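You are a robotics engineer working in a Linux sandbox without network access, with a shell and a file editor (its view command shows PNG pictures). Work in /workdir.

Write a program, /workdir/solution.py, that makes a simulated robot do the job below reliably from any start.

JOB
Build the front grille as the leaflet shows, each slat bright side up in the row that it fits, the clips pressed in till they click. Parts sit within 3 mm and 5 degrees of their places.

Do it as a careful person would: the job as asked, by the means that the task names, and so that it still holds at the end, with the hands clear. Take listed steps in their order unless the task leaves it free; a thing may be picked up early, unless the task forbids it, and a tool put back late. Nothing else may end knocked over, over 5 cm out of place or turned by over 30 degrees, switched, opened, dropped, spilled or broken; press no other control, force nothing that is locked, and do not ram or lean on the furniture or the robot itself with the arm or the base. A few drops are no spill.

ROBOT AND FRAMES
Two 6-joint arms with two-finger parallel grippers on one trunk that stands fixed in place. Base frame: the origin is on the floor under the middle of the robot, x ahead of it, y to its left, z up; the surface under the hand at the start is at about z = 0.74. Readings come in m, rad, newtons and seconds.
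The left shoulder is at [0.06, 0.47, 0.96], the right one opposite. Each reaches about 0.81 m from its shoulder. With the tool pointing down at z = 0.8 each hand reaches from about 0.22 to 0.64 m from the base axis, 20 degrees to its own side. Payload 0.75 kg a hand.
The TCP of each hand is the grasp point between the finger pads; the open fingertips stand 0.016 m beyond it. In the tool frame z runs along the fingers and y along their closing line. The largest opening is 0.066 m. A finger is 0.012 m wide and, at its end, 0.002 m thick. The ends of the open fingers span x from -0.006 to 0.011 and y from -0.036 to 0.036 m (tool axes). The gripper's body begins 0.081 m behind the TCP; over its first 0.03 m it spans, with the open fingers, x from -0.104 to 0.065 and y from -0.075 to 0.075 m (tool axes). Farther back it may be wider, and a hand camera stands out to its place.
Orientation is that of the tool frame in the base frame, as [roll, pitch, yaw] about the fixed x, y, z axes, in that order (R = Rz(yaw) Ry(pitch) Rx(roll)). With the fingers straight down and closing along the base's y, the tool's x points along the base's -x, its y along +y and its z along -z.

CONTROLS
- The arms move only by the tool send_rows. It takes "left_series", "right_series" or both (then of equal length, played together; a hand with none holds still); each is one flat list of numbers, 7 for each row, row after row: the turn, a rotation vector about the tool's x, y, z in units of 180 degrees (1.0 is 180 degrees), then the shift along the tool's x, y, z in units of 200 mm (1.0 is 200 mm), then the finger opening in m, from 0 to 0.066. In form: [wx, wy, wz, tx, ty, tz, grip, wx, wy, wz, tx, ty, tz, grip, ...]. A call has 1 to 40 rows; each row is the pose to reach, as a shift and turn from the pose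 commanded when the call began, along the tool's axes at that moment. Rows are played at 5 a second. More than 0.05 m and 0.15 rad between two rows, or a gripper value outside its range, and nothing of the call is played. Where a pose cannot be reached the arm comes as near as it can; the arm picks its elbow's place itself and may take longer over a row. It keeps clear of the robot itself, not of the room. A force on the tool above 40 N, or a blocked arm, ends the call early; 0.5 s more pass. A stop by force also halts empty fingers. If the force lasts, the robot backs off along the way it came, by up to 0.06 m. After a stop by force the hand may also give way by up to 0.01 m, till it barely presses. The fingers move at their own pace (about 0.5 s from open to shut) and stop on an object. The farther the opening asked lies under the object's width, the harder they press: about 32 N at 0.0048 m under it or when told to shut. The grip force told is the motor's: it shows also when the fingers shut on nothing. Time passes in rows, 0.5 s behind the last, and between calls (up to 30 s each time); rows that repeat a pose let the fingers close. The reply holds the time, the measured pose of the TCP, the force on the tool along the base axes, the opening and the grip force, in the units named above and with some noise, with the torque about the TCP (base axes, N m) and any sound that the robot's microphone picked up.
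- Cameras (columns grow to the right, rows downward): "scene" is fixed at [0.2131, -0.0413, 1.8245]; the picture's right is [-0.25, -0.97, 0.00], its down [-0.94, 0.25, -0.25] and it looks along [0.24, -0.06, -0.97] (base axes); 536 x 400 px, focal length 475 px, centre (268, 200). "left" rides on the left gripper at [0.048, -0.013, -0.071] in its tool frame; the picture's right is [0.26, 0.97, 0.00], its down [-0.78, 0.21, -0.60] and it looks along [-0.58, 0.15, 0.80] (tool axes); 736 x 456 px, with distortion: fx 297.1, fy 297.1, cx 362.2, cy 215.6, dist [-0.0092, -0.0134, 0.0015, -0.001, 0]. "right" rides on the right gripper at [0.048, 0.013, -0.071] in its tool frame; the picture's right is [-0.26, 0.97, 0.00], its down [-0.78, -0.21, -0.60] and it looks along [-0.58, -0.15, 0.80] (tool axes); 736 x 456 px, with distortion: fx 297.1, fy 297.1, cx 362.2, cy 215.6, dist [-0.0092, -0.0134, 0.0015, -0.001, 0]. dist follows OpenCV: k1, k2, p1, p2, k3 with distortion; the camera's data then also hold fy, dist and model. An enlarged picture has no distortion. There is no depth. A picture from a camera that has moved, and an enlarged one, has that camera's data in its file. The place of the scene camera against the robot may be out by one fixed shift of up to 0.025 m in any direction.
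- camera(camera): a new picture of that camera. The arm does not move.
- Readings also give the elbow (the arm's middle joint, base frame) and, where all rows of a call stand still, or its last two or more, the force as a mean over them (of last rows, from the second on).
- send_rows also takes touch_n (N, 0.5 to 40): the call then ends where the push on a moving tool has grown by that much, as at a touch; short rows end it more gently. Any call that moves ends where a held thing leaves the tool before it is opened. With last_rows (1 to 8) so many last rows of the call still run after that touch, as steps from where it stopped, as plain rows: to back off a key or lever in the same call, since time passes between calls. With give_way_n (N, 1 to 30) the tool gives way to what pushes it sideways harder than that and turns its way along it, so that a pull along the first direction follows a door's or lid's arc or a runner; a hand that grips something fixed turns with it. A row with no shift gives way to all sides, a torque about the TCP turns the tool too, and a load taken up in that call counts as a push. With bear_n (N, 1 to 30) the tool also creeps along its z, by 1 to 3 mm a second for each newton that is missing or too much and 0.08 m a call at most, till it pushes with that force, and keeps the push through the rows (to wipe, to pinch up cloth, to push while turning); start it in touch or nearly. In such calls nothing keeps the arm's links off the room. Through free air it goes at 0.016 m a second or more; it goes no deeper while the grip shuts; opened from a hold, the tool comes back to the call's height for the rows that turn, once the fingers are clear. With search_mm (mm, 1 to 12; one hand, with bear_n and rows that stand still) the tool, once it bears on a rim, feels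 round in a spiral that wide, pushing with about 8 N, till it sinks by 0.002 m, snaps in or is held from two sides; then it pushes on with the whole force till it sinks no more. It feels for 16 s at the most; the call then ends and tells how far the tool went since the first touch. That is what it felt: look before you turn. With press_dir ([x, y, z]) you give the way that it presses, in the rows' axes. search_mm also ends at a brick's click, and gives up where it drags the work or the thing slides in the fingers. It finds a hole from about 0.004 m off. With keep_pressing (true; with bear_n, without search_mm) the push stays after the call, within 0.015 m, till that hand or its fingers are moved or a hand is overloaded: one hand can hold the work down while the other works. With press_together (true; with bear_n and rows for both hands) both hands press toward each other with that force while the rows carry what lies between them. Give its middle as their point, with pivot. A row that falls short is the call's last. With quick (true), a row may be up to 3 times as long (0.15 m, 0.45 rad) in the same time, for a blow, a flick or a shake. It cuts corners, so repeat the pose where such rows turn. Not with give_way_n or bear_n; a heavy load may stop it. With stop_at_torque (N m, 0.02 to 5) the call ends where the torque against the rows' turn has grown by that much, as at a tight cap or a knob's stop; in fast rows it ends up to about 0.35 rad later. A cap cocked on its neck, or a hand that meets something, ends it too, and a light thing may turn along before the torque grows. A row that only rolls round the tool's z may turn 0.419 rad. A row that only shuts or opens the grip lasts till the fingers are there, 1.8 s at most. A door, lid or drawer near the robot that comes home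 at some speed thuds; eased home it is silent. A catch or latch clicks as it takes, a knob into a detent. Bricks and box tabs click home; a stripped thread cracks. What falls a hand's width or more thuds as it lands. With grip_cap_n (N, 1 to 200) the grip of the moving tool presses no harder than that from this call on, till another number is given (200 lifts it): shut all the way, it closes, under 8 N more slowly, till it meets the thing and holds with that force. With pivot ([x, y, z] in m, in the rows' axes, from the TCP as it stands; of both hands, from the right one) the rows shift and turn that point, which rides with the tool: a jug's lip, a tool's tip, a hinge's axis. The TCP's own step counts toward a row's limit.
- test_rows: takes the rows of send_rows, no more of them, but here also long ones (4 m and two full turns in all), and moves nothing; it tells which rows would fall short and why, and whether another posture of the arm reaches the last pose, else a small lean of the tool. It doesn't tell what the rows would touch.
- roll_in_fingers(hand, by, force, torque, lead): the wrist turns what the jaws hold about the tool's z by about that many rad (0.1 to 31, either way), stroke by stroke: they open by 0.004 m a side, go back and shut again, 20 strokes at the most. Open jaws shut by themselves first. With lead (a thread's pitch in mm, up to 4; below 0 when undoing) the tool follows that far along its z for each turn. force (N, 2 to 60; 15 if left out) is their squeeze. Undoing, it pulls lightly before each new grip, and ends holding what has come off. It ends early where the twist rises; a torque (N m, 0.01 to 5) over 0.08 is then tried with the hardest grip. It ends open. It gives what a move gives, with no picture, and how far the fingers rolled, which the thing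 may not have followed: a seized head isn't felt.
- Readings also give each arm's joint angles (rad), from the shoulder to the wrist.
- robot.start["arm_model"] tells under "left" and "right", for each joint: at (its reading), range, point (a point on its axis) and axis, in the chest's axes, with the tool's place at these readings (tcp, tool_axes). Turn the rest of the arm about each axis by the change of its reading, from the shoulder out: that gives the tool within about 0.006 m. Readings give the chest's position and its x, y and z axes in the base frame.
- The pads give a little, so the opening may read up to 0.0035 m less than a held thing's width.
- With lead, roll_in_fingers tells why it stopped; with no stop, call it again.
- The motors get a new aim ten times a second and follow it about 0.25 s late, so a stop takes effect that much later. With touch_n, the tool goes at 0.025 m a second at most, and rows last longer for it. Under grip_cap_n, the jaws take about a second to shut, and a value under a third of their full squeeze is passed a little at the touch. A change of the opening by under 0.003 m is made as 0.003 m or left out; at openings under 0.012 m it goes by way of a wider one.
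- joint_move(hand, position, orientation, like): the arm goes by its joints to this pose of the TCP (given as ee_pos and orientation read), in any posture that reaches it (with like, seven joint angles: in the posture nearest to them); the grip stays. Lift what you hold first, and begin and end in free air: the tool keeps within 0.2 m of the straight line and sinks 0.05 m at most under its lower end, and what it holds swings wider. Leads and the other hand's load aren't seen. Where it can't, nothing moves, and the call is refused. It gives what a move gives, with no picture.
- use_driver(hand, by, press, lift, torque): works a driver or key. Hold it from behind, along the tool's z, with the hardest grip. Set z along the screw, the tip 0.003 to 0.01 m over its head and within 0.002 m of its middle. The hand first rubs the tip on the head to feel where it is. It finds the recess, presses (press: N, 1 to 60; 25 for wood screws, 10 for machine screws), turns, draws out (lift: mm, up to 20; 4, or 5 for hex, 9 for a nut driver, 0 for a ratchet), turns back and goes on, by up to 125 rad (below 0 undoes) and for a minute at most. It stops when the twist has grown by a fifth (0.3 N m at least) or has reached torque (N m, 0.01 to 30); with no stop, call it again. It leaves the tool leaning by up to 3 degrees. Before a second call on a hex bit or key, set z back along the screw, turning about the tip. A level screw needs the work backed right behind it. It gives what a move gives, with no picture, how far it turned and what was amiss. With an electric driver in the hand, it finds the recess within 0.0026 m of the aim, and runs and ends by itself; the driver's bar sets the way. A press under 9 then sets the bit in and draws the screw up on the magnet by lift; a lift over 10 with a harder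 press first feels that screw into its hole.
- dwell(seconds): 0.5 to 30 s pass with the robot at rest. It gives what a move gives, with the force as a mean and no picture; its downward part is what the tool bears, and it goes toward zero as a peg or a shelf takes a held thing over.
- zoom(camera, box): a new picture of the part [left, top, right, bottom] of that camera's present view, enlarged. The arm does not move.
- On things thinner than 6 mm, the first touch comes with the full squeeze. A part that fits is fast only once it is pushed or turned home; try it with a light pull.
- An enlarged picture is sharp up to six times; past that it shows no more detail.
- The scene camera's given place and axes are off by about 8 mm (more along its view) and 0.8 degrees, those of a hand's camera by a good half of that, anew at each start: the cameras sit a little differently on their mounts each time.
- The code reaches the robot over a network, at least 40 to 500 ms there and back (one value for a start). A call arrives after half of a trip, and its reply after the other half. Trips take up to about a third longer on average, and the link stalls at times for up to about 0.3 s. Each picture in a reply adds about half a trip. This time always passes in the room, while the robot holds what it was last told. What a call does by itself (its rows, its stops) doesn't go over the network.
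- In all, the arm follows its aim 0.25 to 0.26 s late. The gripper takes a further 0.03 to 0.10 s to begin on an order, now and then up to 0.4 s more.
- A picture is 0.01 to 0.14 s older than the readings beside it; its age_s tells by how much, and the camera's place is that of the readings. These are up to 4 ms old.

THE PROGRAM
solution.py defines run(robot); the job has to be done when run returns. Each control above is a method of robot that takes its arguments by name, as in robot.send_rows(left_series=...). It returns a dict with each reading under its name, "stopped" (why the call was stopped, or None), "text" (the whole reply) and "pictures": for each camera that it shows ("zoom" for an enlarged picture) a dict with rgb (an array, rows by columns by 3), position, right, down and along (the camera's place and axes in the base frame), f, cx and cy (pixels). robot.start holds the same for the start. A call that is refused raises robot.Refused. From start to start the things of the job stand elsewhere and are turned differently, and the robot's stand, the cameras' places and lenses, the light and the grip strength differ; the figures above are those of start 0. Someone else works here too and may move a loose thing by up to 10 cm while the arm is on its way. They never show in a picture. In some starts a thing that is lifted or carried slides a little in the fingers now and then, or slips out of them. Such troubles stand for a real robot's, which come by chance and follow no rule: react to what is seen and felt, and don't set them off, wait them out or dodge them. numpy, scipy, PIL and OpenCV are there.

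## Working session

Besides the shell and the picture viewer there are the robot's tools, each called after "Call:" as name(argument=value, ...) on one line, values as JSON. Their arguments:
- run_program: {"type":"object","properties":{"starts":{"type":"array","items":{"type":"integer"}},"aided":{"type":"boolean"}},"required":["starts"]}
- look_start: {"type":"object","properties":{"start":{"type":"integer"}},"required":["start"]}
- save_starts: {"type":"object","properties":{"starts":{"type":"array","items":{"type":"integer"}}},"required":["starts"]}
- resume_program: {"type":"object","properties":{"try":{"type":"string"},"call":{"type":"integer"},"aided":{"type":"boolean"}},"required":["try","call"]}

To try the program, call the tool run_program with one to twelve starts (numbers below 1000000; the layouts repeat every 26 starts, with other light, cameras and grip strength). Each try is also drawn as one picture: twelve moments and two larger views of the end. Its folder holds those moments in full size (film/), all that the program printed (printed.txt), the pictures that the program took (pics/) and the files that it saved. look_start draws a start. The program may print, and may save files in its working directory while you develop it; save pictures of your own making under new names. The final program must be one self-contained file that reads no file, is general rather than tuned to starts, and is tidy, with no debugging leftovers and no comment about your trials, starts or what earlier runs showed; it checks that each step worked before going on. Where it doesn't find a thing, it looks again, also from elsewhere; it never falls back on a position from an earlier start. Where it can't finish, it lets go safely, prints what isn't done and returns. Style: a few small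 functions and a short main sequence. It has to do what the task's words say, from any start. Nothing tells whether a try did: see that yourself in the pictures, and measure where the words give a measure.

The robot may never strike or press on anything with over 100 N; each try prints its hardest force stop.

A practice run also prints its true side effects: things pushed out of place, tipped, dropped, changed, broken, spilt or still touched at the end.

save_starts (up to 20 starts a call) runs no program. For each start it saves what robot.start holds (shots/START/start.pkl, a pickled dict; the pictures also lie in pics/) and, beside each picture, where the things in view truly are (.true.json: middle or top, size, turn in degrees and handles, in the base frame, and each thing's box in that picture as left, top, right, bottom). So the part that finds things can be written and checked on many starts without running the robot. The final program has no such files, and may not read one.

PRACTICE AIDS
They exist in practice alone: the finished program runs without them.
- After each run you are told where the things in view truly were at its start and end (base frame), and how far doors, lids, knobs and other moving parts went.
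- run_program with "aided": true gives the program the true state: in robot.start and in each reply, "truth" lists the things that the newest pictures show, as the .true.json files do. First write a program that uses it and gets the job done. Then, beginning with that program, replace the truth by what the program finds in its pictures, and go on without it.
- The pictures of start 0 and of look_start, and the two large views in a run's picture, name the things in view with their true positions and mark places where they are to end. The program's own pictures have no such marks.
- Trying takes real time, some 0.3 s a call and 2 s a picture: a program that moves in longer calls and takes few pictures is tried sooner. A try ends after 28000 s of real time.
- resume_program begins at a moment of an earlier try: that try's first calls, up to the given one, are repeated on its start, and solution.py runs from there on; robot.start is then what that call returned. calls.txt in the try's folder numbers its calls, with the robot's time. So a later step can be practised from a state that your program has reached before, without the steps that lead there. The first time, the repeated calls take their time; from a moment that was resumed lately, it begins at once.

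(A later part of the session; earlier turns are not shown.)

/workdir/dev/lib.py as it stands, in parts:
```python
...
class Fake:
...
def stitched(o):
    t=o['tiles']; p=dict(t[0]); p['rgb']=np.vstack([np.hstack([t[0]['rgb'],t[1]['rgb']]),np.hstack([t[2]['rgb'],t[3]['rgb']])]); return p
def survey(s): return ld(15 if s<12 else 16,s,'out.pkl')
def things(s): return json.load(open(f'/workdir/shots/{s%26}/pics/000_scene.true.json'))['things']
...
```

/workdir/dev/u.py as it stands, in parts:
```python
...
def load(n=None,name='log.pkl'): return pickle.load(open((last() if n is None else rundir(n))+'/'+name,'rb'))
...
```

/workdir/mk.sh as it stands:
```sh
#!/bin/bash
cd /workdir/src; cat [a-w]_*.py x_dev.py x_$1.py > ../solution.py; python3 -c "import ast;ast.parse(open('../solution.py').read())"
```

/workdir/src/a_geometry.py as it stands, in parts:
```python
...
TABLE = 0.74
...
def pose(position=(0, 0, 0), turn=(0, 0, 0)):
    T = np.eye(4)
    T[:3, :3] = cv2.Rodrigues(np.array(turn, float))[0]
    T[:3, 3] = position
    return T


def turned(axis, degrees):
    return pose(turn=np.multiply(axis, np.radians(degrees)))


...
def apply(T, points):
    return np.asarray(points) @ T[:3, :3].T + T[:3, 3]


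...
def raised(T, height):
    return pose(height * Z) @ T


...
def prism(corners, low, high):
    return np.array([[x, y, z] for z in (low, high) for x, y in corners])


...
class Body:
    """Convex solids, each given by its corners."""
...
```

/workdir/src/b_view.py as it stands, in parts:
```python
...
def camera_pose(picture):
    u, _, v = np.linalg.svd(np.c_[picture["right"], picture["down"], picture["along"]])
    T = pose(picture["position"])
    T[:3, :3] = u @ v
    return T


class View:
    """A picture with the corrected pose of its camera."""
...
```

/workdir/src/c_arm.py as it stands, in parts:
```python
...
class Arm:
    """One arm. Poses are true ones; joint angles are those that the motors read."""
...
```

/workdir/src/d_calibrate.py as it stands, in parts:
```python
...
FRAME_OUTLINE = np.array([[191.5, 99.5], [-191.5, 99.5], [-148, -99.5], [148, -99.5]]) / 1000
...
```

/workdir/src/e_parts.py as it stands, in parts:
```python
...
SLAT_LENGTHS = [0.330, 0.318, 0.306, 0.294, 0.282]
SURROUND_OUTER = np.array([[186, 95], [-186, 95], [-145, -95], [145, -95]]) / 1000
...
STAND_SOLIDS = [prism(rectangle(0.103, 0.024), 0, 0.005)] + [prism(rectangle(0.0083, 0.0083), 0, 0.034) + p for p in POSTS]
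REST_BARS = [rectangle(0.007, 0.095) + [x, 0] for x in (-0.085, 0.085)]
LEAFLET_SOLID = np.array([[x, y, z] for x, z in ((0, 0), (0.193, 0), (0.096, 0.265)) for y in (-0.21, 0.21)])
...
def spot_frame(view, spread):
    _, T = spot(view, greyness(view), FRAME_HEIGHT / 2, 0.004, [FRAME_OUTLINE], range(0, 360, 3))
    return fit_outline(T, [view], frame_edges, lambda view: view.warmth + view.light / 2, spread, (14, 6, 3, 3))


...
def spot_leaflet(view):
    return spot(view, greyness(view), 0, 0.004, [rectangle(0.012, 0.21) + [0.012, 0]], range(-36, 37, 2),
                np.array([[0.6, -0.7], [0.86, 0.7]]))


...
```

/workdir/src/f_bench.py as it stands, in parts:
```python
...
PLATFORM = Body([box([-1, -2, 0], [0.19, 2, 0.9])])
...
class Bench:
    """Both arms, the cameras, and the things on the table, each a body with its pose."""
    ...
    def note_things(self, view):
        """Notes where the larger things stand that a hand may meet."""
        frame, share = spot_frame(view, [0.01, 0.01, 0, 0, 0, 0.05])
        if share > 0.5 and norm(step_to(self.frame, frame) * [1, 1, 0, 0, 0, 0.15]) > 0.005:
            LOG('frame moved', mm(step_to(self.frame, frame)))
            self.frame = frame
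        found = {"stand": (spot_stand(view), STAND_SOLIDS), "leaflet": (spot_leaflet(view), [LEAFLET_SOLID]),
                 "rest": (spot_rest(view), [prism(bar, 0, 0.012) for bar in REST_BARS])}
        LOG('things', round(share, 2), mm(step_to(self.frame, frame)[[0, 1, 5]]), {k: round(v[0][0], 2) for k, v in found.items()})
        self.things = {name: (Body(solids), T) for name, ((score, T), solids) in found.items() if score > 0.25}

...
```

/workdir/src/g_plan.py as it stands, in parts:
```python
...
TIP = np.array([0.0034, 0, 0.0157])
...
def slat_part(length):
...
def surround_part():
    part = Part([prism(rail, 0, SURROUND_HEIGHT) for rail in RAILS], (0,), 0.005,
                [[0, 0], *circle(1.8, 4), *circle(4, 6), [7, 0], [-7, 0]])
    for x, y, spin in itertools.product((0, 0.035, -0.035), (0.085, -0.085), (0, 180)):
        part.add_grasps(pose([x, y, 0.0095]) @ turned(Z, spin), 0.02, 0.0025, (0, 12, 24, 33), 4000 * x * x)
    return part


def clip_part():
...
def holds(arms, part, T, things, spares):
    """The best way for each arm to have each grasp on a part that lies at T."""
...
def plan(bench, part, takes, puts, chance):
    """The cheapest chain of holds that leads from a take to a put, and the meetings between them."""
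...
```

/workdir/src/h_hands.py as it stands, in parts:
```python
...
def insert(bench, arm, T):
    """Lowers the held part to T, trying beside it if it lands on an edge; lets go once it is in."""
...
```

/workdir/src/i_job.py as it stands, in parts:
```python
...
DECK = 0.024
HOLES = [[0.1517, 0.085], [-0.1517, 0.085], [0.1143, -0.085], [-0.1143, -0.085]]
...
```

```bash
cd /workdir && cat src/h_hands.py src/i_job.py src/x_dev.py src/x_full.py dev/lib.py dev/s9.py
```

```text
# ---------------------------------------------------------------- handling parts

def close_on(arm, part, T, grasp):
    """Shuts the fingers on the part at T; the pads centre it, the rest stays as it was."""
    arm.set_grip(0)
    shift = step_to(inv(grasp.pose), inv(arm.tool()) @ T)
    LOG('closed', arm.side, mm(arm.width), mm(grasp.width), mm(shift))
    if not -0.0035 < arm.width - grasp.width < 0.002:
        arm.set_grip(min(OPEN, max(arm.width, grasp.width) + 0.008))
        return False
    arm.load, arm.held, arm.grasp = part, stepped(inv(grasp.pose), shift * [1, 0, 1, 0, 1, 0]), grasp
    return True


def let_go(arm):
    arm.load = None
    arm.set_grip(arm.grasp.width + 0.009)


def check_grip(arm):
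    if arm.width < arm.grasp.width - 0.0035:
        arm.load = None
        raise Trouble("the part slipped out of the fingers")


def pick(bench, part, T, take):
    arm, tool = take.arm, T @ take.twin @ take.grasp.pose
    bench.park(bench.other(arm))
    bench.travel(arm, arm.solve(raised(tool, LIFT)))
    arm.set_grip(take.opening)
    arm.settle(raised(tool, 0.022), tool)
    arm.slide(tool, 0.005)
    held = arm.make_good() < 0.004 and close_on(arm, part, T @ take.twin, take.grasp)
    arm.slide(raised(tool, LIFT), 0.008)
    if not held:
        raise Trouble("the fingers did not get hold of the part")
    check_grip(arm)
    return arm


def hand_over(bench, giver, T, hold):
    part, taker = giver.load, hold.arm
    bench.park(taker)
    bench.travel(giver, giver.solve(T @ inv(giver.held)))
    giver.send([giver.aim] * 2)
    check_grip(giver)
    tool = giver.tool() @ giver.held @ hold.twin @ hold.grasp.pose
    taker.set_grip(hold.grasp.width + 0.012)
    bench.travel(taker, taker.solve(tool @ pose(-0.06 * Z)))
    taker.settle(tool @ pose(-0.022 * Z), tool)
    taker.slide(tool, 0.005)
    missing, before = taker.make_good(), giver.tool()
    giver.take(taker.reply)
    LOG('giver moved', mm(step_to(before, giver.tool())))
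    held = missing < 0.004 and close_on(taker, part, giver.tool() @ giver.held @ hold.twin, hold.grasp)
    leaver = giver if held else taker
    if held:
        let_go(giver)
    leaver.slide(leaver.tool(leaver.goal) @ pose(-0.05 * Z), 0.008)
    bench.park(leaver)
    if not held:
        raise Trouble("the other hand did not get hold of the part")
    return taker


def insert(bench, arm, T):
    """Lowers the held part to T, trying beside it if it lands on an edge; lets go once it is in."""
    def lowered(height, short):
        arm.slide(raised(tool, height), 0.004)
        check_grip(arm)
        LOG('lowered', mm(height), mm(apply(inv(T), (arm.tool() @ arm.held)[:3, 3])), arm.reply[arm.side + '_wrist_force'])
        return arm.tool()[2, 3] - tool[2, 3] < short

    part = arm.load
    bench.travel(arm, arm.solve(raised(T @ inv(arm.held), LIFT)))
    check_grip(arm)
    for tap in part.taps:
        tool = T @ pose(tap) @ inv(arm.held)
        arm.settle(raised(tool, part.entry + 0.006), tool)
        if lowered(part.entry - 0.011, part.entry - 0.002) and lowered(-0.006, 0.004):
            let_go(arm)
            break
    arm.slide(raised(tool, LIFT), 0.008)
    if arm.load:
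        raise Trouble("the part does not go into its place")


def carry(bench, part, T, things, chain, meetings, target):
    arm = pick(bench, part, T, chain[0])
    for place, hold in meetings:
        arm = hand_over(bench, arm, place, hold)
    insert(bench, arm, target @ chain[-1].twin)


def set_down(bench, arm):
    """Lays what the hand holds on the nearest bare spot of the table."""
    things = [*bench.things.values(), (FRAME_BODY, bench.frame), (PLATFORM, np.eye(4))]
    spots = grid([0.36, -0.64], [0.62, 0.66], TABLE, 0.04).reshape(-1, 3)
    lean = np.degrees(np.arctan2(arm.held[2, 0], abs(arm.held[0, 0]) + 1e-9)) * np.sign(arm.held[0, 0])
    for spot in spots[np.argsort(norm(spots - arm.tool()[:3, 3], axis=1))]:
        for yaw in range(0, 360, 30):
            tool = pose(spot) @ turned(Z, yaw) @ DOWN @ turned(Y, np.clip(lean, -33, 33))
            tool = raised(tool, TABLE + 0.001 - min(apply(T, body.points)[:, 2].min() for body, T in carried(arm, tool)))
            above = arm.solve(raised(tool, LIFT))
            if above is not None and arm.solve(tool) is not None and gaps(carried(arm, tool), things).min() > 0.03:
                bench.travel(arm, above)
                arm.slide(tool, 0.008)
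                let_go(arm)
                arm.slide(raised(tool, LIFT), 0.008)
                return
    raise Trouble("there is no bare spot to lay the part on")


def press(bench, T):
    """Presses the head of the clip at T with shut fingertips; tells whether it clicked."""
    finger = Part(CLIP_SOLIDS, range(0, 360, 15), 0, [[0, 0]])
    finger.add_grasps(pose(0.01 * Z), 0, 0, (0, 12, 24, 33), 0)
    hold = min(holds(bench.arms, finger, T, [], [0]), key=lambda hold: hold.cost)
    arm, tool = hold.arm, T @ hold.twin @ hold.grasp.pose
    bench.park(bench.other(arm))
    bench.travel(arm, arm.solve(raised(tool, 0.04)))
    arm.set_grip(0)
    arm.settle(raised(tool, 0.012), tool)
    clicks = arm.clicks
    for depth in np.arange(0.006, 0.06, 0.004):
        arm.slide(raised(tool, -depth), 0.004)
        sunk, force = tool[2, 3] - arm.tool()[2, 3], arm.reply[arm.side + "_wrist_force"]
        LOG('press', mm(depth), mm(step_to(tool, arm.tool())[:3]), force, arm.clicks)
        if arm.clicks > clicks or arm.lost or norm(force) > 34 or sunk > 0.005:
            break
    arm.slide(raised(tool, LIFT), 0.008)
    return arm.clicks > clicks
# ---------------------------------------------------------------- the job

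DECK = 0.024
HOLES = [[0.1517, 0.085], [-0.1517, 0.085], [0.1143, -0.085], [-0.1143, -0.085]]


def move_part(bench, part, T, things, targets, chance):
    """Takes the part at T to whichever target is the easiest; returns that target's index."""
    fixed = [*bench.things.values(), (PLATFORM, np.eye(4))]
    takes = holds(bench.arms, part, T, fixed + things, [0.012, 0.007])
    plans = [plan(bench, part, takes, holds(bench.arms, part, target, fixed + things[:1], [0.009]), chance) for target in targets]
    index = int(np.argmin([cost for cost, _, _ in plans]))
    cost, chain, meetings = plans[index]
    if chain is None:
        raise Trouble("no grasp leads from where the part lies to its place")
    LOG('plan', round(cost, 1), [(h.arm.side, mm(apply(h.grasp.pose, TIP)), round(np.degrees(np.arccos(-h.grasp.pose[2, 2]))), round(h.cost, 1), h.opening) for h in chain], len(meetings))
    carry(bench, part, T, things, chain, meetings, targets[index])
    return index


def find_slat(bench, length):
    """The pose of the slat of this length, and the other slats near it."""
    for view in bench.sightings():
        for guess, _ in sorted(spot_slats(view), key=lambda slat: abs(slat[1] - length)):
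            views = bench.look_across(guess, 0.25, SLAT_GAZES) if guess[1, 3] > bench.frame[1, 3] - 0.2 else []
            for view in views:
                view.hide(bench.frame, FRAME_BODY.solids, 1)
            near = [T for view in views[:1] for T, _ in spot_slats(view, guess[:2, 3] + [[-0.25], [0.25]])]
            slats = [measure_slat(views, T) or (raised(T, -0.004), 0.3) for T in near if abs(apply(inv(guess), T[:3, 3])[1]) < 0.06]
            for T, found in slats:
                if found == length:
                    return T, [(slat_part(other).body, S) for S, other in slats if S is not T]
    raise Trouble("the slat is nowhere to be seen")


def measure_frame(bench, views):
    frame, share = fit_outline(bench.frame, views, frame_edges, lambda view: view.light, [0.004, 0.004, 0, 0, 0, 0.02], (9, 4, 3, 3))
    LOG('frame', round(share, 2), mm(step_to(bench.frame, frame)[[0, 1, 5]]))
    if share > 0.5 and norm(step_to(bench.frame, frame) * [1, 1, 0, 0, 0, 0.15]) > 0.001:
        bench.frame = frame


def fit_slat(bench, row, chance):
    length, seat = SLAT_LENGTHS[row], pose([0, 0.054 - 0.027 * row, 0.016])
    T, neighbours = find_slat(bench, length)
    move_part(bench, slat_part(length), T, [(Body([prism(FRAME_OUTLINE, 0, 0.008)]), bench.frame)] + neighbours, [bench.frame @ seat], chance)
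    views = bench.look_across(bench.frame @ seat, 0.27, SLAT_GAZES)
    measure_frame(bench, views)
    found = measure_slat(views, raised(bench.frame @ seat, 0.008))
    LOG('SEATED', found and mm(step_to(seat, inv(bench.frame) @ found[0])))


def fit_surround(bench, chance):
    for view in bench.sightings():
        score, guess = spot_surround(view)
        views = bench.look_across(guess, 0.27, WIDE_GAZES) if score > 0.3 else []
        if views:
            T, share = fit_outline(guess, views, surround_edges, lambda view: view.warmth, [0.01, 0.01, 0.003, 0.01, 0.01, 0.05], (14, 6, 3, 3))
            LOG('surround', round(score, 2), round(share, 2), mm(step_to(guess, T)))
            if share > 0.6:
                break
    else:
        raise Trouble("the surround is nowhere to be seen")
    move_part(bench, surround_part(), T, [(Body([prism(FRAME_OUTLINE, 0, 0.024)]), bench.frame)], [raised(bench.frame, DECK)], chance)
    views = bench.look_across(raised(bench.frame, DECK), 0.27, WIDE_GAZES)
    T, share = fit_outline(raised(bench.frame, DECK), views, surround_edges, lambda view: -view.light, [0.004, 0.004, 0.004, 0.02, 0.02, 0.02], (9, 4, 3, 3))
    measure_frame(bench, views)
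    LOG('SEATED', round(share, 2), mm(step_to(pose(DECK * Z), inv(bench.frame) @ T)))


def look_for_clips(bench, place):
    views = bench.look_at(np.r_[place[:2], TABLE + 0.02], np.arange(8) * np.pi / 4, 0.17, CLIP_GAZES)
    for view in views:
        view.hide(bench.frame, [prism(FRAME_OUTLINE, 0, 0.029), prism(SURROUND_OUTER, 0, 0.05)], 1)
    return measure_clips(views, place) if views else []


def fit_clip(bench, holes, chance):
    for view in bench.sightings():
        view.hide(bench.frame, [prism(SURROUND_OUTER, 0, 0.05)], 1)
        clips = next(filter(None, (look_for_clips(bench, place) for place in spot_clips(view))), None)
        if clips:
            break
    else:
        raise Trouble("no clip is to be seen")
    part = clip_part()
    targets = [bench.frame @ pose([*hole, DECK + SURROUND_HEIGHT + 0.001]) for hole in holes]
    grille = Body([prism(FRAME_OUTLINE, 0, 0.029), prism(SURROUND_OUTER, 0, 0.036)]), bench.frame
    clicks = sum(arm.clicks for arm in bench.arms)
    index = move_part(bench, part, clips[0], [grille] + [(part.body, T) for T in clips[1:]], targets, chance)
    del holes[index]
    LOG('CLICK', sum(arm.clicks for arm in bench.arms) > clicks or press(bench, targets[index]))


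def attempt(bench, name, step):
    """Repeats a step, with more and more chance in its plan, till it has worked."""
    rng = np.random.default_rng(0)
    for count in range(4):
        try:
            LOG('=====', name, count)
            return step(lambda: rng.uniform(0, 3 * count))
        except Trouble as trouble:
            print(f"{name}: {trouble}")
            LOG('TROUBLE', trouble)
            for arm in bench.arms:
                if arm.load:
                    arm.send([arm.aim])
                    try:
                        check_grip(arm)
                    except Trouble:
                        continue
                    set_down(bench, arm)
    raise Trouble(f"{name} is not in place")


def build(robot):
    bench = Bench(robot)
    bench.set_up()
    SAVE(bench)
    for row in range(5):
        attempt(bench, f"slat {row + 1}", functools.partial(fit_slat, bench, row))
    attempt(bench, "the surround", functools.partial(fit_surround, bench))
    holes = list(HOLES)
    while holes:
        attempt(bench, f"clip {5 - len(holes)}", functools.partial(fit_clip, bench, holes))
    bench.park(*bench.arms)
import pickle
np.set_printoptions(precision=4, suppress=True, linewidth=200)
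class Tap:
    def __init__(s, robot): s.robot, s.start, s.log = robot, robot.start, []; s.Refused = robot.Refused; s.truth = robot.start.get('truth'); _tap[:] = [s]; globals()['_log_file'] = 'log.txt'
    def __getattr__(s, name):
        def call(**kw):
            r = getattr(s.robot, name)(**kw)
            s.log.append((name, kw, {k: v for k, v in r.items() if k != 'pictures'})); s.pictures = r.get('pictures')
            if r.get('stopped'): LOG('STOP', name, r['stopped'])
            if r.get('truth'): s.truth = r['truth']
            return r
        return call
def tool(p, yaw=0, lean=0, leandir=0):
    a = np.radians(leandir)
    return pose(p, np.radians(lean) * np.array([np.sin(a), -np.cos(a), 0])) @ turned(Z, yaw) @ DOWN
def park(arm):
    s = np.sign(arm.shoulder[1]); return np.array([s * 1.07, -0.1, 1.6, 0, 1.5, 0])
def slim(v):
    d = dict(v.__dict__); d.pop('rgb'); d.pop('light'); d.pop('warmth'); return d
LOGS = []
def LOG(*a):
    LOGS.append(' '.join(str(x) for x in a))
    if _log_file: open(_log_file, 'a').write('%s %s\n' % (len(_tap[0].log) if _tap else '', LOGS[-1]))
_log_file = None; _tap = []
def mm(x): return (np.asarray(x) * 1000).round(1)
OUT = {}
def SAVE(b): OUT['cal'] = {a.side: dict(base=a.base, offsets=a.offsets, mount=a.mount, tip=a.tip) for a in b.arms}; OUT['frame'] = b.frame; OUT['scene'] = b.scene_pose
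def run(robot):
    robot = Tap(robot)
    try: build(robot)
    except Trouble as t: print('NOT DONE', t)
    except Exception:
        import traceback; t = traceback.format_exc(); LOG(t); print(t[-250:])
    finally:
        OUT['log'] = robot.log; pickle.dump(OUT, open('out.pkl', 'wb'))
import glob,json,pickle,time,sys,os
for f in sorted(glob.glob('/workdir/src/[a-w]_*.py')): exec(compile(open(f).read(),f,'exec'))
exec(open('/workdir/src/x_dev.py').read())
from u import mont,gam,rd,ld
def pic(f):
    p=json.load(open(f)); p['rgb']=cv2.imread(f[:-4]+'png')[...,::-1].copy()
    for k in ('position','right','down','along','dist'):
        if k in p: p[k]=np.array(p[k],float)
    return p
def pics(n,s,kind='*'): return [pic(f) for f in sorted(glob.glob(rd(n,s)+f'/pics/*_{kind}.json')) if 'true' not in f]
class Fake:
    def __init__(s,start): s.start=pickle.load(open(f'/workdir/shots/{start%26}/start.pkl','rb')); s.queue=[]
    def camera(s,camera): return {'pictures':{camera:s.queue.pop(0)}}
    def zoom(s,camera,box): return {'pictures':{'zoom':s.queue.pop(0)}}
def asview(arm,p): arm.robot.queue=[p]; return arm.look()
def draw(view,T,outline,im=None,col=(0,255,0),spacing=0.004):
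    im=gam(np.nan_to_num(view.rgb)).copy() if im is None else im
    P,_=along(*outline(view,T),spacing)
    for u in view.project(apply(T,P)):
        if abs(u).max()<5000: cv2.circle(im,(int(round(u[0])),int(round(u[1]))),1,col,-1)
    return im
def stitched(o):
    t=o['tiles']; p=dict(t[0]); p['rgb']=np.vstack([np.hstack([t[0]['rgb'],t[1]['rgb']]),np.hstack([t[2]['rgb'],t[3]['rgb']])]); return p
def survey(s): return ld(15 if s<12 else 16,s,'out.pkl')
def things(s): return json.load(open(f'/workdir/shots/{s%26}/pics/000_scene.true.json'))['things']
def calarm(s,side,c):
    a=Arm(Fake(s),side); a.base,a.offsets,a.mount,a.tip=c['base'],c['offsets'],c['mount'],c['tip']; return a
def runarm(n,s,side,c):
    f=Fake(s); f.start['pictures'][side]=pics(n,s,side)[0]; a=Arm(f,side); a.base,a.offsets,a.mount,a.tip=c['base'],c['offsets'],c['mount'],c['tip']; return a
from lib import *
def tp(t): return pose(t['centre'])@turned(Z,t['yaw'])
ims=[]
for s in range(24):
    o=survey(s); p=stitched(o); v=View(p,camera_pose(p)); t0=time.time()
    seen,sh=spot_frame(v,[0.01,0.01,0.03,0.01,0.01,0.05]); fr=pose([*seen[:2,3],TABLE],yaw_of(seen)*Z); v.T=fr@inv(seen)@v.T
    th={t['name']:t for t in things(s)}
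    W=fr@inv(raised(tp(th['grille frame']),-0.015))
    e=lambda r,n: '%.2f %s'%(r[0],((step_to(W@tp(th[n]),r[1])[[0,1,5]]*[1e3,1e3,57.3]+90)%180-90).round().astype(int) if n in th else '')
    st,re,le,su=spot_stand(v),spot_rest(v),spot_leaflet(v),spot_surround(v)
    v.hide(fr,FRAME_BODY.solids,1); m=spot_clips(v); cl=[apply(W,t['centre']) for t in things(s) if t['name']=='push clip']
    print(s,'%.2f'%sh,'st',e(st,'clip stand'),'rest',e(re,'slat rest'),'sur',e(su,'grille surround'),'leaf %.2f'%le[0],''.join('*' if min(norm(c[:2]-T[:2]) for c in cl)<0.04 else '-' for T in m),len(spot_slats(v)))
    im=draw(v,le[1],lambda v,T:silhouette(v,T,[LEAFLET_SOLID])); ims.append(im)
mont(ims[:12],4,'m',0.33,g=1)
```

View /workdir/start0/pics/000_scene.png

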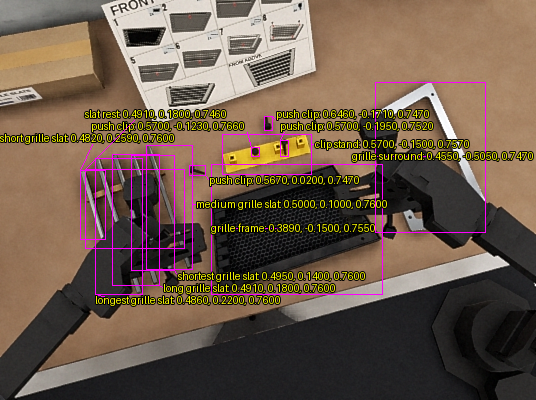

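```bash
cd /workdir && sed -i 's/in found.items() if score > 0.25}/in found.items() if score > 0.15}/' src/f_bench.py && ./mk.sh full && cat dev/u.py && cat shots/0/pics/000_scene.true.json | python3 -c "
import json,sys
d=json.load(sys.stdin)
for t in d['things']: print({k:v for k,v in t.items() if k!='box'})"
```

```text
import pickle,glob,cv2,numpy as np,sys
np.set_printoptions(precision=4,suppress=True,linewidth=200)
def last(n=1): return sorted(glob.glob('/workdir/runs/*'),key=lambda s:int(s.split('/')[-1].split('_')[0]))[-n]
def rundir(n): return glob.glob('/workdir/runs/%03d_*'%n)[0]
def load(n=None,name='log.pkl'): return pickle.load(open((last() if n is None else rundir(n))+'/'+name,'rb'))
def gam(i,g=0.6): return (255*(i/255.)**g).astype('uint8')
def mont(ims,cols,name='m',scale=1,g=0.6,labels=None):
    H=max(i.shape[0] for i in ims); W=max(i.shape[1] for i in ims)
    rows=(len(ims)+cols-1)//cols; out=np.zeros((rows*H,cols*W,3),'uint8')
    for k,i in enumerate(ims):
        if i.ndim==2: i=np.dstack([i]*3)
        i=np.ascontiguousarray(gam(np.clip(i,0,255),g)[:,:,::-1])
        cv2.putText(i,str(k if labels is None else labels[k]),(4,16),0,0.55/min(1,scale)**.5,(0,255,0),1)
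        out[k//cols*H:k//cols*H+i.shape[0],k%cols*W:k%cols*W+i.shape[1]]=i
    if scale!=1: out=cv2.resize(out,None,fx=scale,fy=scale,interpolation=cv2.INTER_AREA if scale<1 else cv2.INTER_CUBIC)
    cv2.imwrite(f'/workdir/tmp/{name}.png',out)
def rd(n,s): return '/workdir/runs/%03d_start%d'%(n,s)
def ld(n,s,name='log.pkl'): return pickle.load(open(rd(n,s)+'/'+name,'rb'))
{'name': 'grille frame', 'centre': [0.389, -0.15, 0.755], 'size': [0.383, 0.199, 0.029], 'yaw': 94.0, 'tilt': 0, 'foot_top_z': [0.74, 0.769]}
{'name': 'shortest grille slat', 'centre': [0.495, 0.14, 0.76], 'size': [0.282, 0.01, 0.016], 'yaw': 6.0, 'tilt': 0, 'foot_top_z': [0.752, 0.768]}
{'name': 'short grille slat', 'centre': [0.482, 0.259, 0.76], 'size': [0.294, 0.01, 0.016], 'yaw': 6.0, 'tilt': 0, 'foot_top_z': [0.752, 0.768]}
{'name': 'medium grille slat', 'centre': [0.5, 0.1, 0.76], 'size': [0.306, 0.01, 0.016], 'yaw': 6.0, 'tilt': 0, 'foot_top_z': [0.752, 0.768]}
{'name': 'long grille slat', 'centre': [0.491, 0.18, 0.76], 'size': [0.318, 0.01, 0.016], 'yaw': 6.0, 'tilt': 0, 'foot_top_z': [0.752, 0.768]}
{'name': 'longest grille slat', 'centre': [0.486, 0.22, 0.76], 'size': [0.33, 0.01, 0.016], 'yaw': 6.0, 'tilt': 0, 'foot_top_z': [0.752, 0.768]}
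{'name': 'grille surround', 'centre': [0.455, -0.505, 0.747], 'size': [0.372, 0.19, 0.015], 'yaw': -176.0, 'tilt': 0, 'foot_top_z': [0.74, 0.755]}
{'name': 'push clip', 'centre': [0.567, 0.02, 0.747], 'size': [0.018, 0.018, 0.038], 'yaw': -119.0, 'tilt': 77, 'foot_top_z': [0.734, 0.76]}
{'name': 'push clip', 'centre': [0.57, -0.123, 0.766], 'size': [0.018, 0.018, 0.038], 'yaw': -90.0, 'tilt': 0, 'foot_top_z': [0.747, 0.784]}
{'name': 'push clip', 'centre': [0.57, -0.195, 0.752], 'size': [0.018, 0.018, 0.038], 'yaw': 171.0, 'tilt': 77, 'foot_top_z': [0.739, 0.765]}
{'name': 'push clip', 'centre': [0.646, -0.171, 0.747], 'size': [0.018, 0.018, 0.038], 'yaw': -7.0, 'tilt': 77, 'foot_top_z': [0.734, 0.76]}
{'name': 'slat rest', 'centre': [0.491, 0.18, 0.746], 'size': [0.184, 0.19, 0.012], 'yaw': 6.0, 'tilt': 0, 'foot_top_z': [0.74, 0.752]}
{'name': 'clip stand', 'centre': [0.57, -0.15, 0.757], 'size': [0.206, 0.048, 0.034], 'yaw': -90.0, 'tilt': 0, 'foot_top_z': [0.74, 0.774]}
```

Call:
run_program(starts=[0,1,3], aided=true)

```text
start 0: the program ran to its end; ended at 168 s after 79 calls; force stops 0; side effects: none; picture: runs/019_start0/film.png
truly, at the start (base frame, m): grille frame middle [0.389, -0.15, 0.755], turned 94.0 degrees; shortest grille slat middle [0.495, 0.14, 0.76], turned 6.0 degrees; short grille slat middle [0.482, 0.259, 0.76], turned 6.0 degrees; medium grille slat middle [0.5, 0.1, 0.76], turned 6.0 degrees; long grille slat middle [0.491, 0.18, 0.76], turned 6.0 degrees; longest grille slat middle [0.486, 0.22, 0.76], turned 6.0 degrees; grille surround middle [0.455, -0.505, 0.747], turned -176.0 degrees; push clip middle [0.567, 0.02, 0.747], turned -119.0 degrees; push clip middle [0.57, -0.123, 0.766], turned -90.0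 degrees; push clip middle [0.57, -0.195, 0.752], turned 171.0 degrees; push clip middle [0.646, -0.171, 0.747], turned -7.0 degrees; slat rest middle [0.491, 0.18, 0.746], turned 6.0 degrees; clip stand middle [0.57, -0.15, 0.757], turned -90.0 degrees
truly, at the end (base frame, m): grille frame middle [0.389, -0.15, 0.755], turned 94.0 degrees; shortest grille slat middle [0.495, 0.14, 0.76], turned 6.0 degrees; short grille slat middle [0.482, 0.259, 0.76], turned 6.0 degrees; medium grille slat middle [0.5, 0.1, 0.76], turned 6.0 degrees; long grille slat middle [0.491, 0.18, 0.76], turned 6.0 degrees; longest grille slat middle [0.486, 0.22, 0.76], turned 6.0 degrees; grille surround middle [0.455, -0.505, 0.747], turned -176.0 degrees; push clip middle [0.567, 0.02, 0.747], turned -119.0 degrees; push clip middle [0.57, -0.123, 0.766], turned -90.0 degrees; push clip middle [0.57, -0.195, 0.752], turned 171.0 degrees; push clip middle [0.646, -0.171, 0.747], turned -7.0 degrees; slat rest middle [0.491, 0.18, 0.746], turned 6.0 degrees
sure_slat
    LOG('slat', mm(seen), roll, round(shine(0)), scores[0.01].round().ravel(), scores[0.016].round().ravel(), mm(T[2, 3] - TABLE), mm(T[2, 0]))
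                                ~~~~~^^^^^^^^^^
ValueError: cannot convert float NaN to integer

start 1: the program ran to its end; ended at 275 s after 143 calls; force stops 0; side effects: none; picture: runs/019_start1/film.png
truly, at the start (base frame, m): grille frame middle [0.411, -0.13, 0.755], turned -92.0 degrees; shortest grille slat middle [0.44, 0.135, 0.76], turned 0.0 degrees; short grille slat middle [0.456, 0.309, 0.748], turned -174.0 degrees; medium grille slat middle [0.44, 0.095, 0.76], turned 0.0 degrees; long grille slat middle [0.44, 0.175, 0.76], turned 0.0 degrees; longest grille slat middle [0.44, 0.215, 0.76], turned 0.0 degrees; grille surround middle [0.466, -0.547, 0.747], turned -94.0 degrees; push clip middle [0.565, 0.005, 0.766], turned -89.0 degrees; push clip middle [0.569, -0.068, 0.752], turned 176.0 degrees; push clip middle [0.566, -0.105, 0.766], turned -89.0 degrees; push clip middle [0.637, -0.249, 0.747], turned 51.0 degrees; slat rest middle [0.44, 0.175, 0.746], turned 0.0 degrees; clip stand middle [0.566, -0.077, 0.757], turned -89.0 degrees
truly, at the end (base frame, m): grille frame middle [0.41, -0.13, 0.755], turned -92.0 degrees; shortest grille slat middle [0.44, 0.135, 0.76], turned 0.0 degrees; short grille slat middle [0.456, 0.309, 0.748], turned -174.0 degrees; medium grille slat middle [0.44, 0.095, 0.76], turned 0.0 degrees; long grille slat middle [0.44, 0.175, 0.76], turned 0.0 degrees; longest grille slat middle [0.464, -0.132, 0.756], turned 88.0 degrees; grille surround middle [0.466, -0.547, 0.747], turned -94.0 degrees; push clip middle [0.565, 0.005, 0.766], turned -89.0 degrees; push clip middle [0.569, -0.068, 0.752], turned 176.0 degrees; push clip middle [0.566, -0.105, 0.766], turned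 -89.0 degrees; push clip middle [0.637, -0.249, 0.747], turned 51.0 degrees; slat rest middle [0.44, 0.175, 0.746], turned 0.0 degrees; clip stand middle [0.566, -0.077, 0.757], turned -89.0 degrees
slat 1: no grasp leads from where the part lies to its place
sure_slat
    LOG('slat', mm(seen), roll, round(shine(0)), scores[0.01].round().ravel(), scores[0.016].round().ravel(), mm(T[2, 3] - TABLE), mm(T[2, 0]))
                                ~~~~~^^^^^^^^^^
ValueError: cannot convert float NaN to integer

start 3: the program ran to its end; ended at 163 s after 78 calls; force stops 0; side effects: none; picture: runs/019_start3/film.png
truly, at the start (base frame, m): grille frame middle [0.438, -0.104, 0.755], turned -99.0 degrees; shortest grille slat middle [0.49, 0.185, 0.76], turned 0.0 degrees; short grille slat middle [0.489, 0.404, 0.748], turned 26.0 degrees; medium grille slat middle [0.49, 0.145, 0.76], turned 0.0 degrees; long grille slat middle [0.49, 0.225, 0.76], turned 0.0 degrees; longest grille slat middle [0.49, 0.265, 0.76], turned 0.0 degrees; grille surround middle [0.575, -0.546, 0.747], turned -11.0 degrees; push clip middle [0.64, 0.028, 0.747], turned -10.0 degrees; slat rest middle [0.49, 0.225, 0.746], turned 0.0 degrees
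truly, at the end (base frame, m): grille frame middle [0.438, -0.104, 0.755], turned -99.0 degrees; shortest grille slat middle [0.49, 0.185, 0.76], turned 0.0 degrees; short grille slat middle [0.489, 0.404, 0.748], turned 26.0 degrees; medium grille slat middle [0.49, 0.145, 0.76], turned 0.0 degrees; long grille slat middle [0.49, 0.225, 0.76], turned 0.0 degrees; longest grille slat middle [0.49, 0.265, 0.76], turned 0.0 degrees; grille surround middle [0.575, -0.546, 0.747], turned -11.0 degrees; push clip middle [0.64, 0.028, 0.747], turned -10.0 degrees; push clip middle [0.617, -0.162, 0.766], turned -82.0 degrees; push clip middle [0.598, -0.204, 0.75], turned -129.0 degrees; push clip middle [0.616, -0.273, 0.752], turned 54.0 degrees; slat rest middle [0.49, 0.225, 0.746], turned 0.0 degrees; leaflet middle [0.823, -0.089, 0.873], turned -99.0 degrees
sure_slat
    LOG('slat', mm(seen), roll, round(shine(0)), scores[0.01].round().ravel(), scores[0.016].round().ravel(), mm(T[2, 3] - TABLE), mm(T[2, 0]))
                                ~~~~~^^^^^^^^^^
ValueError: cannot convert float NaN to integer
```

```bash
cd /workdir && for s in 0 1; do echo "--- $s"; grep -v '^ \|^$' runs/019_start$s/log.txt | cut -c1-200; done
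```

```text
--- 0
6 things 1.0 [-0.  0.  0.] {'stand': np.float64(0.87), 'leaflet': np.float64(0.45), 'rest': np.float64(0.25)}
57 things 1.0 [0. 0. 0.] {'stand': np.float64(0.87), 'leaflet': np.float64(0.45), 'rest': np.float64(0.25)}
57 calibrated left 11 [0.7 2.6 1.5 1.2 1.2 1.2 0.7 1.7 1.7 1.7 1.6]
57 calibrated right 11 [0.5 0.9 0.7 0.8 0.5 0.9 1.3 1.2 1.2 0.5 0.5]
62 fingers 1.0 [-1.2  0.1 -0.3  1.1  1.4 -1.2]
67 fingers 1.0 [ 1.3 -0.8  0.6 -1.4  1.9  1.5]
67 ===== slat 1 0
73 things 1.0 [ 0.   0.  -0.1] {'stand': np.float64(0.87), 'leaflet': np.float64(0.45), 'rest': np.float64(0.25)}
79 Traceback (most recent call last):
ValueError: cannot convert float NaN to integer
--- 1
6 things 1.0 [-0.  0. -0.] {'stand': np.float64(0.84), 'leaflet': np.float64(0.52), 'rest': np.float64(0.38)}
56 things 1.0 [-0.  0. -0.] {'stand': np.float64(0.84), 'leaflet': np.float64(0.52), 'rest': np.float64(0.38)}
56 calibrated left 11 [1.1 1.6 0.6 0.5 0.6 1.5 0.8 1.  0.6 0.5 0.8]
56 calibrated right 11 [0.5 0.5 1.2 0.4 0.5 0.7 1.2 1.1 0.6 0.8 1.8]
61 fingers 1.0 [ 0.5 -0.7  0.2  2.2  0.4  6.1]
66 fingers 0.97 [ 0.   0.8  0.4  0.3 -0.2  6.3]
66 ===== slat 1 0
72 things 1.0 [-0. -0.  0.] {'stand': np.float64(0.84), 'leaflet': np.float64(0.52), 'rest': np.float64(0.38)}
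78 slat 332.0 0 104 [30. 33. 31. 26.] [23. 25. 24. 21.] 26.2 7.9
78 TROUBLE no grasp leads from where the part lies to its place
78 ===== slat 1 1
83 things 1.0 [0. 0. 0.] {'stand': np.float64(0.84), 'leaflet': np.float64(0.52), 'rest': np.float64(0.39)}
89 slat 332.8 0 107 [29. 33. 29. 27.] [22. 25. 23. 21.] 25.7 5.2
89 plan 19.5 [('left', array([-2.7,  0. , -4.2]), 33, np.float64(1.3), 0.022), ('right', array([32.3,  0. , -4.2]), 33, np.float64(6.2), 0.019)] 1
93 settle 1 [ 0.2  0.2 -0.2  1.8  2.2  0.2]
95 make good [ 0.8 -0.2  0.2] [ 0.8 -0.2  0.2]
96 closed left 9.0 10.0 [-0.1 -0.  -0.4  2.  -4.5 -1. ]
97 travel left 0.04 0.01 0.0238
105 settle 3 [-0.2  0.7  0.3  2.5 -1.6 -1.8]
106 make good [ 0.3 -0.  -0.1] [ 0.3 -0.  -0.1]
106 giver moved [-1.8  0.2 -3.5  3.8  3.6 -2.4]
107 closed right 9.0 10.0 [-2.4 -1.9  2.   1.6  3.7  3.4]
116 settle 4 [-0.5 -0.2 -0.3 -1.  -0.9  3.5]
117 lowered 5.0 [-0.2  0.9  7.1] [-4.7, -2.5, 3.7]
118 lowered -6.0 [-0.2  1.9  4.9] [-14.6, -11.2, 19.6]
121 settle 2 [-0.5  0.1 -0.1  0.9 -2.6  0.5]
122 lowered 5.0 [1.8 0.3 7. ] [-3.9, -1.4, 2.6]
123 lowered -6.0 [ 0.4  0.6 -0.7] [-6.4, -4.2, 9.2]
132 frame 0.82 [-0.6 -0.5 -1.6]
132 slat 329.2 0 134 [30. 27. 26. 27.] [17. 16. 16. 16.] 24.0 0.0
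132 SEATED [-0.4 -0.6 -0.6 -0.  -0.  -1.2]
132 ===== slat 2 0
137 things 1.0 [-0.9  0.  -3.4] {'stand': np.float64(0.84), 'leaflet': np.float64(0.52), 'rest': np.float64(0.48)}
143 slat 321.6 0 115 [29. 30. 30. 36.] [24. 23. 24. 28.] 24.9 0.1
143 Traceback (most recent call last):
ValueError: cannot convert float NaN to integer
```

```bash
cd /workdir && cat src/x_survey.py && python3 - <<'E'
import sys; sys.path.insert(0,'dev')
from lib import *
o=survey(3); print(o.keys())
for s in range(26):
    th=things(s); print(s,len(th),[ (t['centre'][:2],t['yaw']) for t in th if t['name'] in('grille frame','grille surround','slat rest','clip stand','leaflet')])
E
```

```text
def run(robot):
    robot = Tap(robot); rng = np.random.default_rng(0); out = {}
    arms = [Arm(robot, s) for s in ('left', 'right')]
    try:
        for a in arms: a.jump(park(a))
        p = robot.camera(camera='scene')['pictures']['scene']; scene = View(p, camera_pose(p)); out['truth'] = robot.truth; out['scene'] = p
        H, W = p['rgb'].shape[:2]
        out['tiles'] = [robot.zoom(camera='scene', box=[i * W // 2, j * H // 2, (i + 1) * W // 2, (j + 1) * H // 2])['pictures']['zoom'] for j in (0, 1) for i in (0, 1)]
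        score, frame = spot_frame(scene); out['frame'] = frame
        print('frame', round(score, 2), frame[:2, 3], np.degrees(turn_of(frame)[2]))
        c = scene.project(frame[:3, 3]); w = scene.f * 0.2 / norm(scene.T[:3, 3] - frame[:3, 3])
        out['framezoom'] = robot.zoom(camera='scene', box=[int(v) for v in (c[0] - w, c[1] - w * H / W, c[0] + w, c[1] + w * H / W)])['pictures']['zoom']
        for a in arms:
            calibrate(a, frame, rng)
            out[a.side] = dict(base=a.base, offsets=a.offsets, mount=a.mount, given=a.given_mount)
            views = []
            for t in out['truth']:
                if not ('slat' in t['name'] and a.side == 'left' and 'rest' not in t['name'] and ('short ' in t['name'] or 'medium' in t['name']) or 'surround' in t['name'] and a.side == 'right' or 'clip' in t['name'] and (t['centre'][1] > -0.05) == (a.side == 'left') and 'stand' not in t['name'] and t['tilt']): continue
                c = apply(a.base, t['centre']); away = np.degrees(np.arctan2(*(c - a.shoulder)[1::-1]))
                for lean in range(0, 50, 5):
                    T = tool(c, away, lean, away) @ pose([-0.02, 0, -0.07] if 'clip' in t['name'] else [0, 0, -0.16]); q = a.solve(T)
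                    if q is not None: break
                if q is None: continue
                a.follow(a.swing(a.goal, q) + [q]); v = a.look()
                views.append((t, robot.pictures[a.side], slim(v)))
            out[a.side]['views'] = views
            T = tool([0.45, a.shoulder[1] * 0.3, 0.9], 20, 10, 0); a.follow(a.swing(a.goal, a.solve(T)))
            for k in range(2):
                n, miss = a.settle(T, raised(T, -0.02)); a.slide(raised(T, -0.02), 0.005)
                print('settle', n, (miss * 1000).round(1), 'down', (step_to(a.tool(), raised(T, -0.02)) * 1000).round(1), (a.error * 1000).round(0))
            a.follow(a.swing(a.goal, park(a)))
    finally:
        out['log'] = robot.log
        pickle.dump(out, open('out.pkl', 'wb'))
dict_keys(['truth', 'scene', 'tiles', 'framezoom'])
0 13 [([0.389, -0.15], 94.0), ([0.455, -0.505], -176.0), ([0.491, 0.18], 6.0), ([0.57, -0.15], -90.0)]
1 13 [([0.411, -0.13], -92.0), ([0.466, -0.547], -94.0), ([0.44, 0.175], 0.0), ([0.566, -0.077], -89.0)]
2 13 [([0.398, -0.108], -90.0), ([0.439, -0.549], 125.0), ([0.486, 0.21], -1.0), ([0.548, -0.027], -89.0)]
3 9 [([0.438, -0.104], -99.0), ([0.575, -0.546], -11.0), ([0.49, 0.225], 0.0)]
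4 14 [([0.392, -0.135], -89.0), ([0.517, -0.565], -147.0), ([0.577, -0.119], -108.0), ([0.446, 0.185], -4.0), ([0.783, -0.084], -100.0)]
5 13 [([0.425, -0.113], -94.0), ([0.499, -0.449], 180.0), ([0.422, 0.241], -9.0), ([0.614, -0.103], -90.0)]
6 12 [([0.446, -0.086], -85.0), ([0.485, -0.438], 178.0), ([0.417, 0.269], -4.0), ([0.62, -0.1], -90.0)]
7 13 [([0.445, -0.113], -91.0), ([0.593, -0.46], -170.0), ([0.483, 0.275], 11.0), ([0.638, -0.125], -75.0)]
8 13 [([0.417, -0.087], -84.0), ([0.648, -0.423], 0.0), ([0.442, 0.231], -1.0), ([0.644, -0.122], -92.0)]
9 13 [([0.367, 0.008], -91.0), ([0.463, -0.355], 175.0), ([0.449, 0.367], 9.0), ([0.549, -0.042], -96.0)]
10 13 [([0.385, 0.045], -81.0), ([0.476, -0.414], 11.0), ([0.481, 0.387], -6.0), ([0.611, 0.009], -86.0)]
11 12 [([0.405, -0.167], -95.0), ([0.554, -0.559], 6.0), ([0.459, 0.214], -15.0), ([0.598, -0.203], -77.0)]
12 13 [([0.383, -0.077], -92.0), ([0.507, -0.501], -150.0), ([0.506, 0.24], 7.0), ([0.599, -0.085], -60.0)]
13 13 [([0.414, 0.022], 77.0), ([0.475, -0.321], -171.0), ([0.49, 0.425], 0.0), ([0.62, 0.1], -90.0)]
14 13 [([0.401, -0.049], -85.0), ([0.381, -0.495], 74.0), ([0.461, 0.296], 1.0), ([0.612, -0.09], -66.0)]
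15 13 [([0.398, 0.036], -96.0), ([0.492, -0.412], -47.0), ([0.51, 0.387], -8.0), ([0.587, 0.069], -95.0)]
16 13 [([0.448, -0.169], -92.0), ([0.498, -0.497], 178.0), ([0.439, 0.157], -2.0), ([0.623, -0.238], -103.0)]
17 14 [([0.454, -0.096], -92.0), ([0.468, -0.546], 101.0), ([0.437, 0.26], -14.0), ([0.617, -0.126], -96.0), ([0.792, -0.129], -92.0)]
18 13 [([0.398, 0.045], -88.0), ([0.479, -0.412], -10.0), ([0.428, 0.372], 7.0), ([0.578, 0.011], -78.0)]
19 13 [([0.395, -0.036], -88.0), ([0.454, -0.472], -135.0), ([0.419, 0.311], -4.0), ([0.599, 0.006], -69.0)]
20 13 [([0.416, -0.095], -88.0), ([0.545, -0.483], 156.0), ([0.452, 0.231], -12.0), ([0.638, -0.172], -103.0)]
21 13 [([0.377, -0.139], -83.0), ([0.521, -0.567], 92.0), ([0.456, 0.188], -3.0), ([0.57, -0.15], -90.0)]
22 9 [([0.394, 0.003], -80.0), ([0.435, -0.425], 27.0), ([0.462, 0.346], -5.0)]
23 13 [([0.399, -0.071], -94.0), ([0.538, -0.495], 15.0), ([0.491, 0.285], 21.0), ([0.599, -0.018], -70.0)]
24 13 [([0.393, -0.079], -90.0), ([0.616, -0.415], 172.0), ([0.43, 0.262], -8.0), ([0.567, 0.03], -79.0)]
25 13 [([0.415, 0.0], -95.0), ([0.541, -0.427], 168.0), ([0.578, -0.035], -85.0), ([0.456, 0.367], -7.0)]
```

```bash
cd /workdir && cat > dev/p1.py <<'E'
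from lib import *
NAMES=['longest','long','medium','short','shortest']
def tp(t): return pose(t['centre'])@turned(Z,t['yaw'])
def fakebench(s):
    b=Bench.__new__(Bench); b.arms=[Arm(Fake(s),x) for x in('left','right')]
    tr=survey(s)['truth'] if s<24 else things(s); th={t['name']:t for t in tr}
    b.frame=raised(tp(th['grille frame']),-0.015); b.things={}
    def on(t): T=tp(t); T[2,3]=TABLE; return T
    if 'clip stand' in th: b.things['stand']=(Body(STAND_SOLIDS),on(th['clip stand']))
    b.things['rest']=(Body([prism(bar,0,0.012) for bar in REST_BARS]),on(th['slat rest']))
    lf=th.get('leaflet'); 
    if s<24:
        p=stitched(survey(s)); v=View(p,camera_pose(p)); seen,sh=spot_frame(v,[0.01,0.01,0.03,0.01,0.01,0.05]); v.T=b.frame@inv(seen)@v.T
        b.things['leaflet']=(Body([LEAFLET_SOLID]),spot_leaflet(v)[1])
    return b,tr,th
def clip_pose(t):
    T=tp(t)@turned(Y,-t['tilt']); return T@pose(0.009*Z)
def slat_pose(t):
    T=tp(t)
    if t['tilt']>60: T=T@turned(X,90)
    return T
def show(r):
    cost,chain,m=r
    if chain is None: return 'NONE'
    return '%.0f:'%cost+'>'.join('%s%d/%d'%(h.arm.side[0],round(1000*apply(h.grasp.pose,TIP)[0]),round(np.degrees(np.arccos(-h.grasp.pose[2,2])))) for h in chain)
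def best(b,part,T,th,targets):
    fixed=[*b.things.values(),(PLATFORM,np.eye(4))]
    takes=holds(b.arms,part,T,fixed+th,[0.012,0.007])
    ps=[plan(b,part,takes,holds(b.arms,part,t,fixed+th[:1],[0.009]),lambda:0) for t in targets]
    return min(ps,key=lambda r:r[0]),len(takes)
if __name__=='__main__':
  for s in map(int,sys.argv[2:]):
    b,tr,th=fakebench(s); t0=time.time(); out=[]
    if 's' in sys.argv[1]:
        for row,n in enumerate(NAMES):
            others=[(slat_part(SLAT_LENGTHS[k]).body,slat_pose(th[NAMES[k]+' grille slat'])) for k in range(row+1,5)]
            r,nt=best(b,slat_part(SLAT_LENGTHS[row]),slat_pose(th[n+' grille slat']),[(Body([prism(FRAME_OUTLINE,0,0.008)]),b.frame)]+others,[b.frame@pose([0,0.054-0.027*row,0.016])]); out.append(show(r))
    if 'u' in sys.argv[1]:
        T=tp(th['grille surround']); T[2,3]=TABLE
        r,nt=best(b,surround_part(),T,[(Body([prism(FRAME_OUTLINE,0,0.024)]),b.frame)],[raised(b.frame,DECK)]); out.append('S '+show(r))
    if 'c' in sys.argv[1]:
        cl=[clip_pose(t) for t in tr if t['name']=='push clip']; part=clip_part()
        grille=Body([prism(FRAME_OUTLINE,0,0.029),prism(SURROUND_OUTER,0,0.036)]),b.frame
        for T in cl:
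            r,nt=best(b,part,T,[grille]+[(part.body,S) for S in cl if S is not T],[b.frame@pose([*h,0.04]) for h in HOLES]); out.append(('U ' if T[2,2]>.9 else 'L ')+show(r))
    print(s,'%.0fs'%(time.time()-t0),' | '.join(out),flush=True)
E
cd dev; (timeout 550 python3 p1.py su $(seq 0 2 25) > ../tmp/a.txt 2>&1 &  timeout 550 python3 p1.py su $(seq 1 2 25) > ../tmp/b.txt 2>&1; wait); sort -n ../tmp/a.txt ../tmp/b.txt
```

```text
                                                                         ~~^^^^^^^^^^^^^
                                                                         ~~^^^^^^^^^^^^^
            ~~~~~~~~~^^^
            ~~~~~~~~~^^^
    b,tr,th=fakebench(s); t0=time.time(); out=[]
    b,tr,th=fakebench(s); t0=time.time(); out=[]
    b.things['rest']=(Body([prism(bar,0,0.012) for bar in REST_BARS]),on(th['slat rest']))
    b.things['rest']=(Body([prism(bar,0,0.012) for bar in REST_BARS]),on(th['slat rest']))
  File "/workdir/dev/p1.py", line 10, in fakebench
  File "/workdir/dev/p1.py", line 10, in fakebench
  File "/workdir/dev/p1.py", line 33, in <module>
  File "/workdir/dev/p1.py", line 33, in <module>
KeyError: 'slat rest'
KeyError: 'slat rest'
Traceback (most recent call last):
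Traceback (most recent call last):
```

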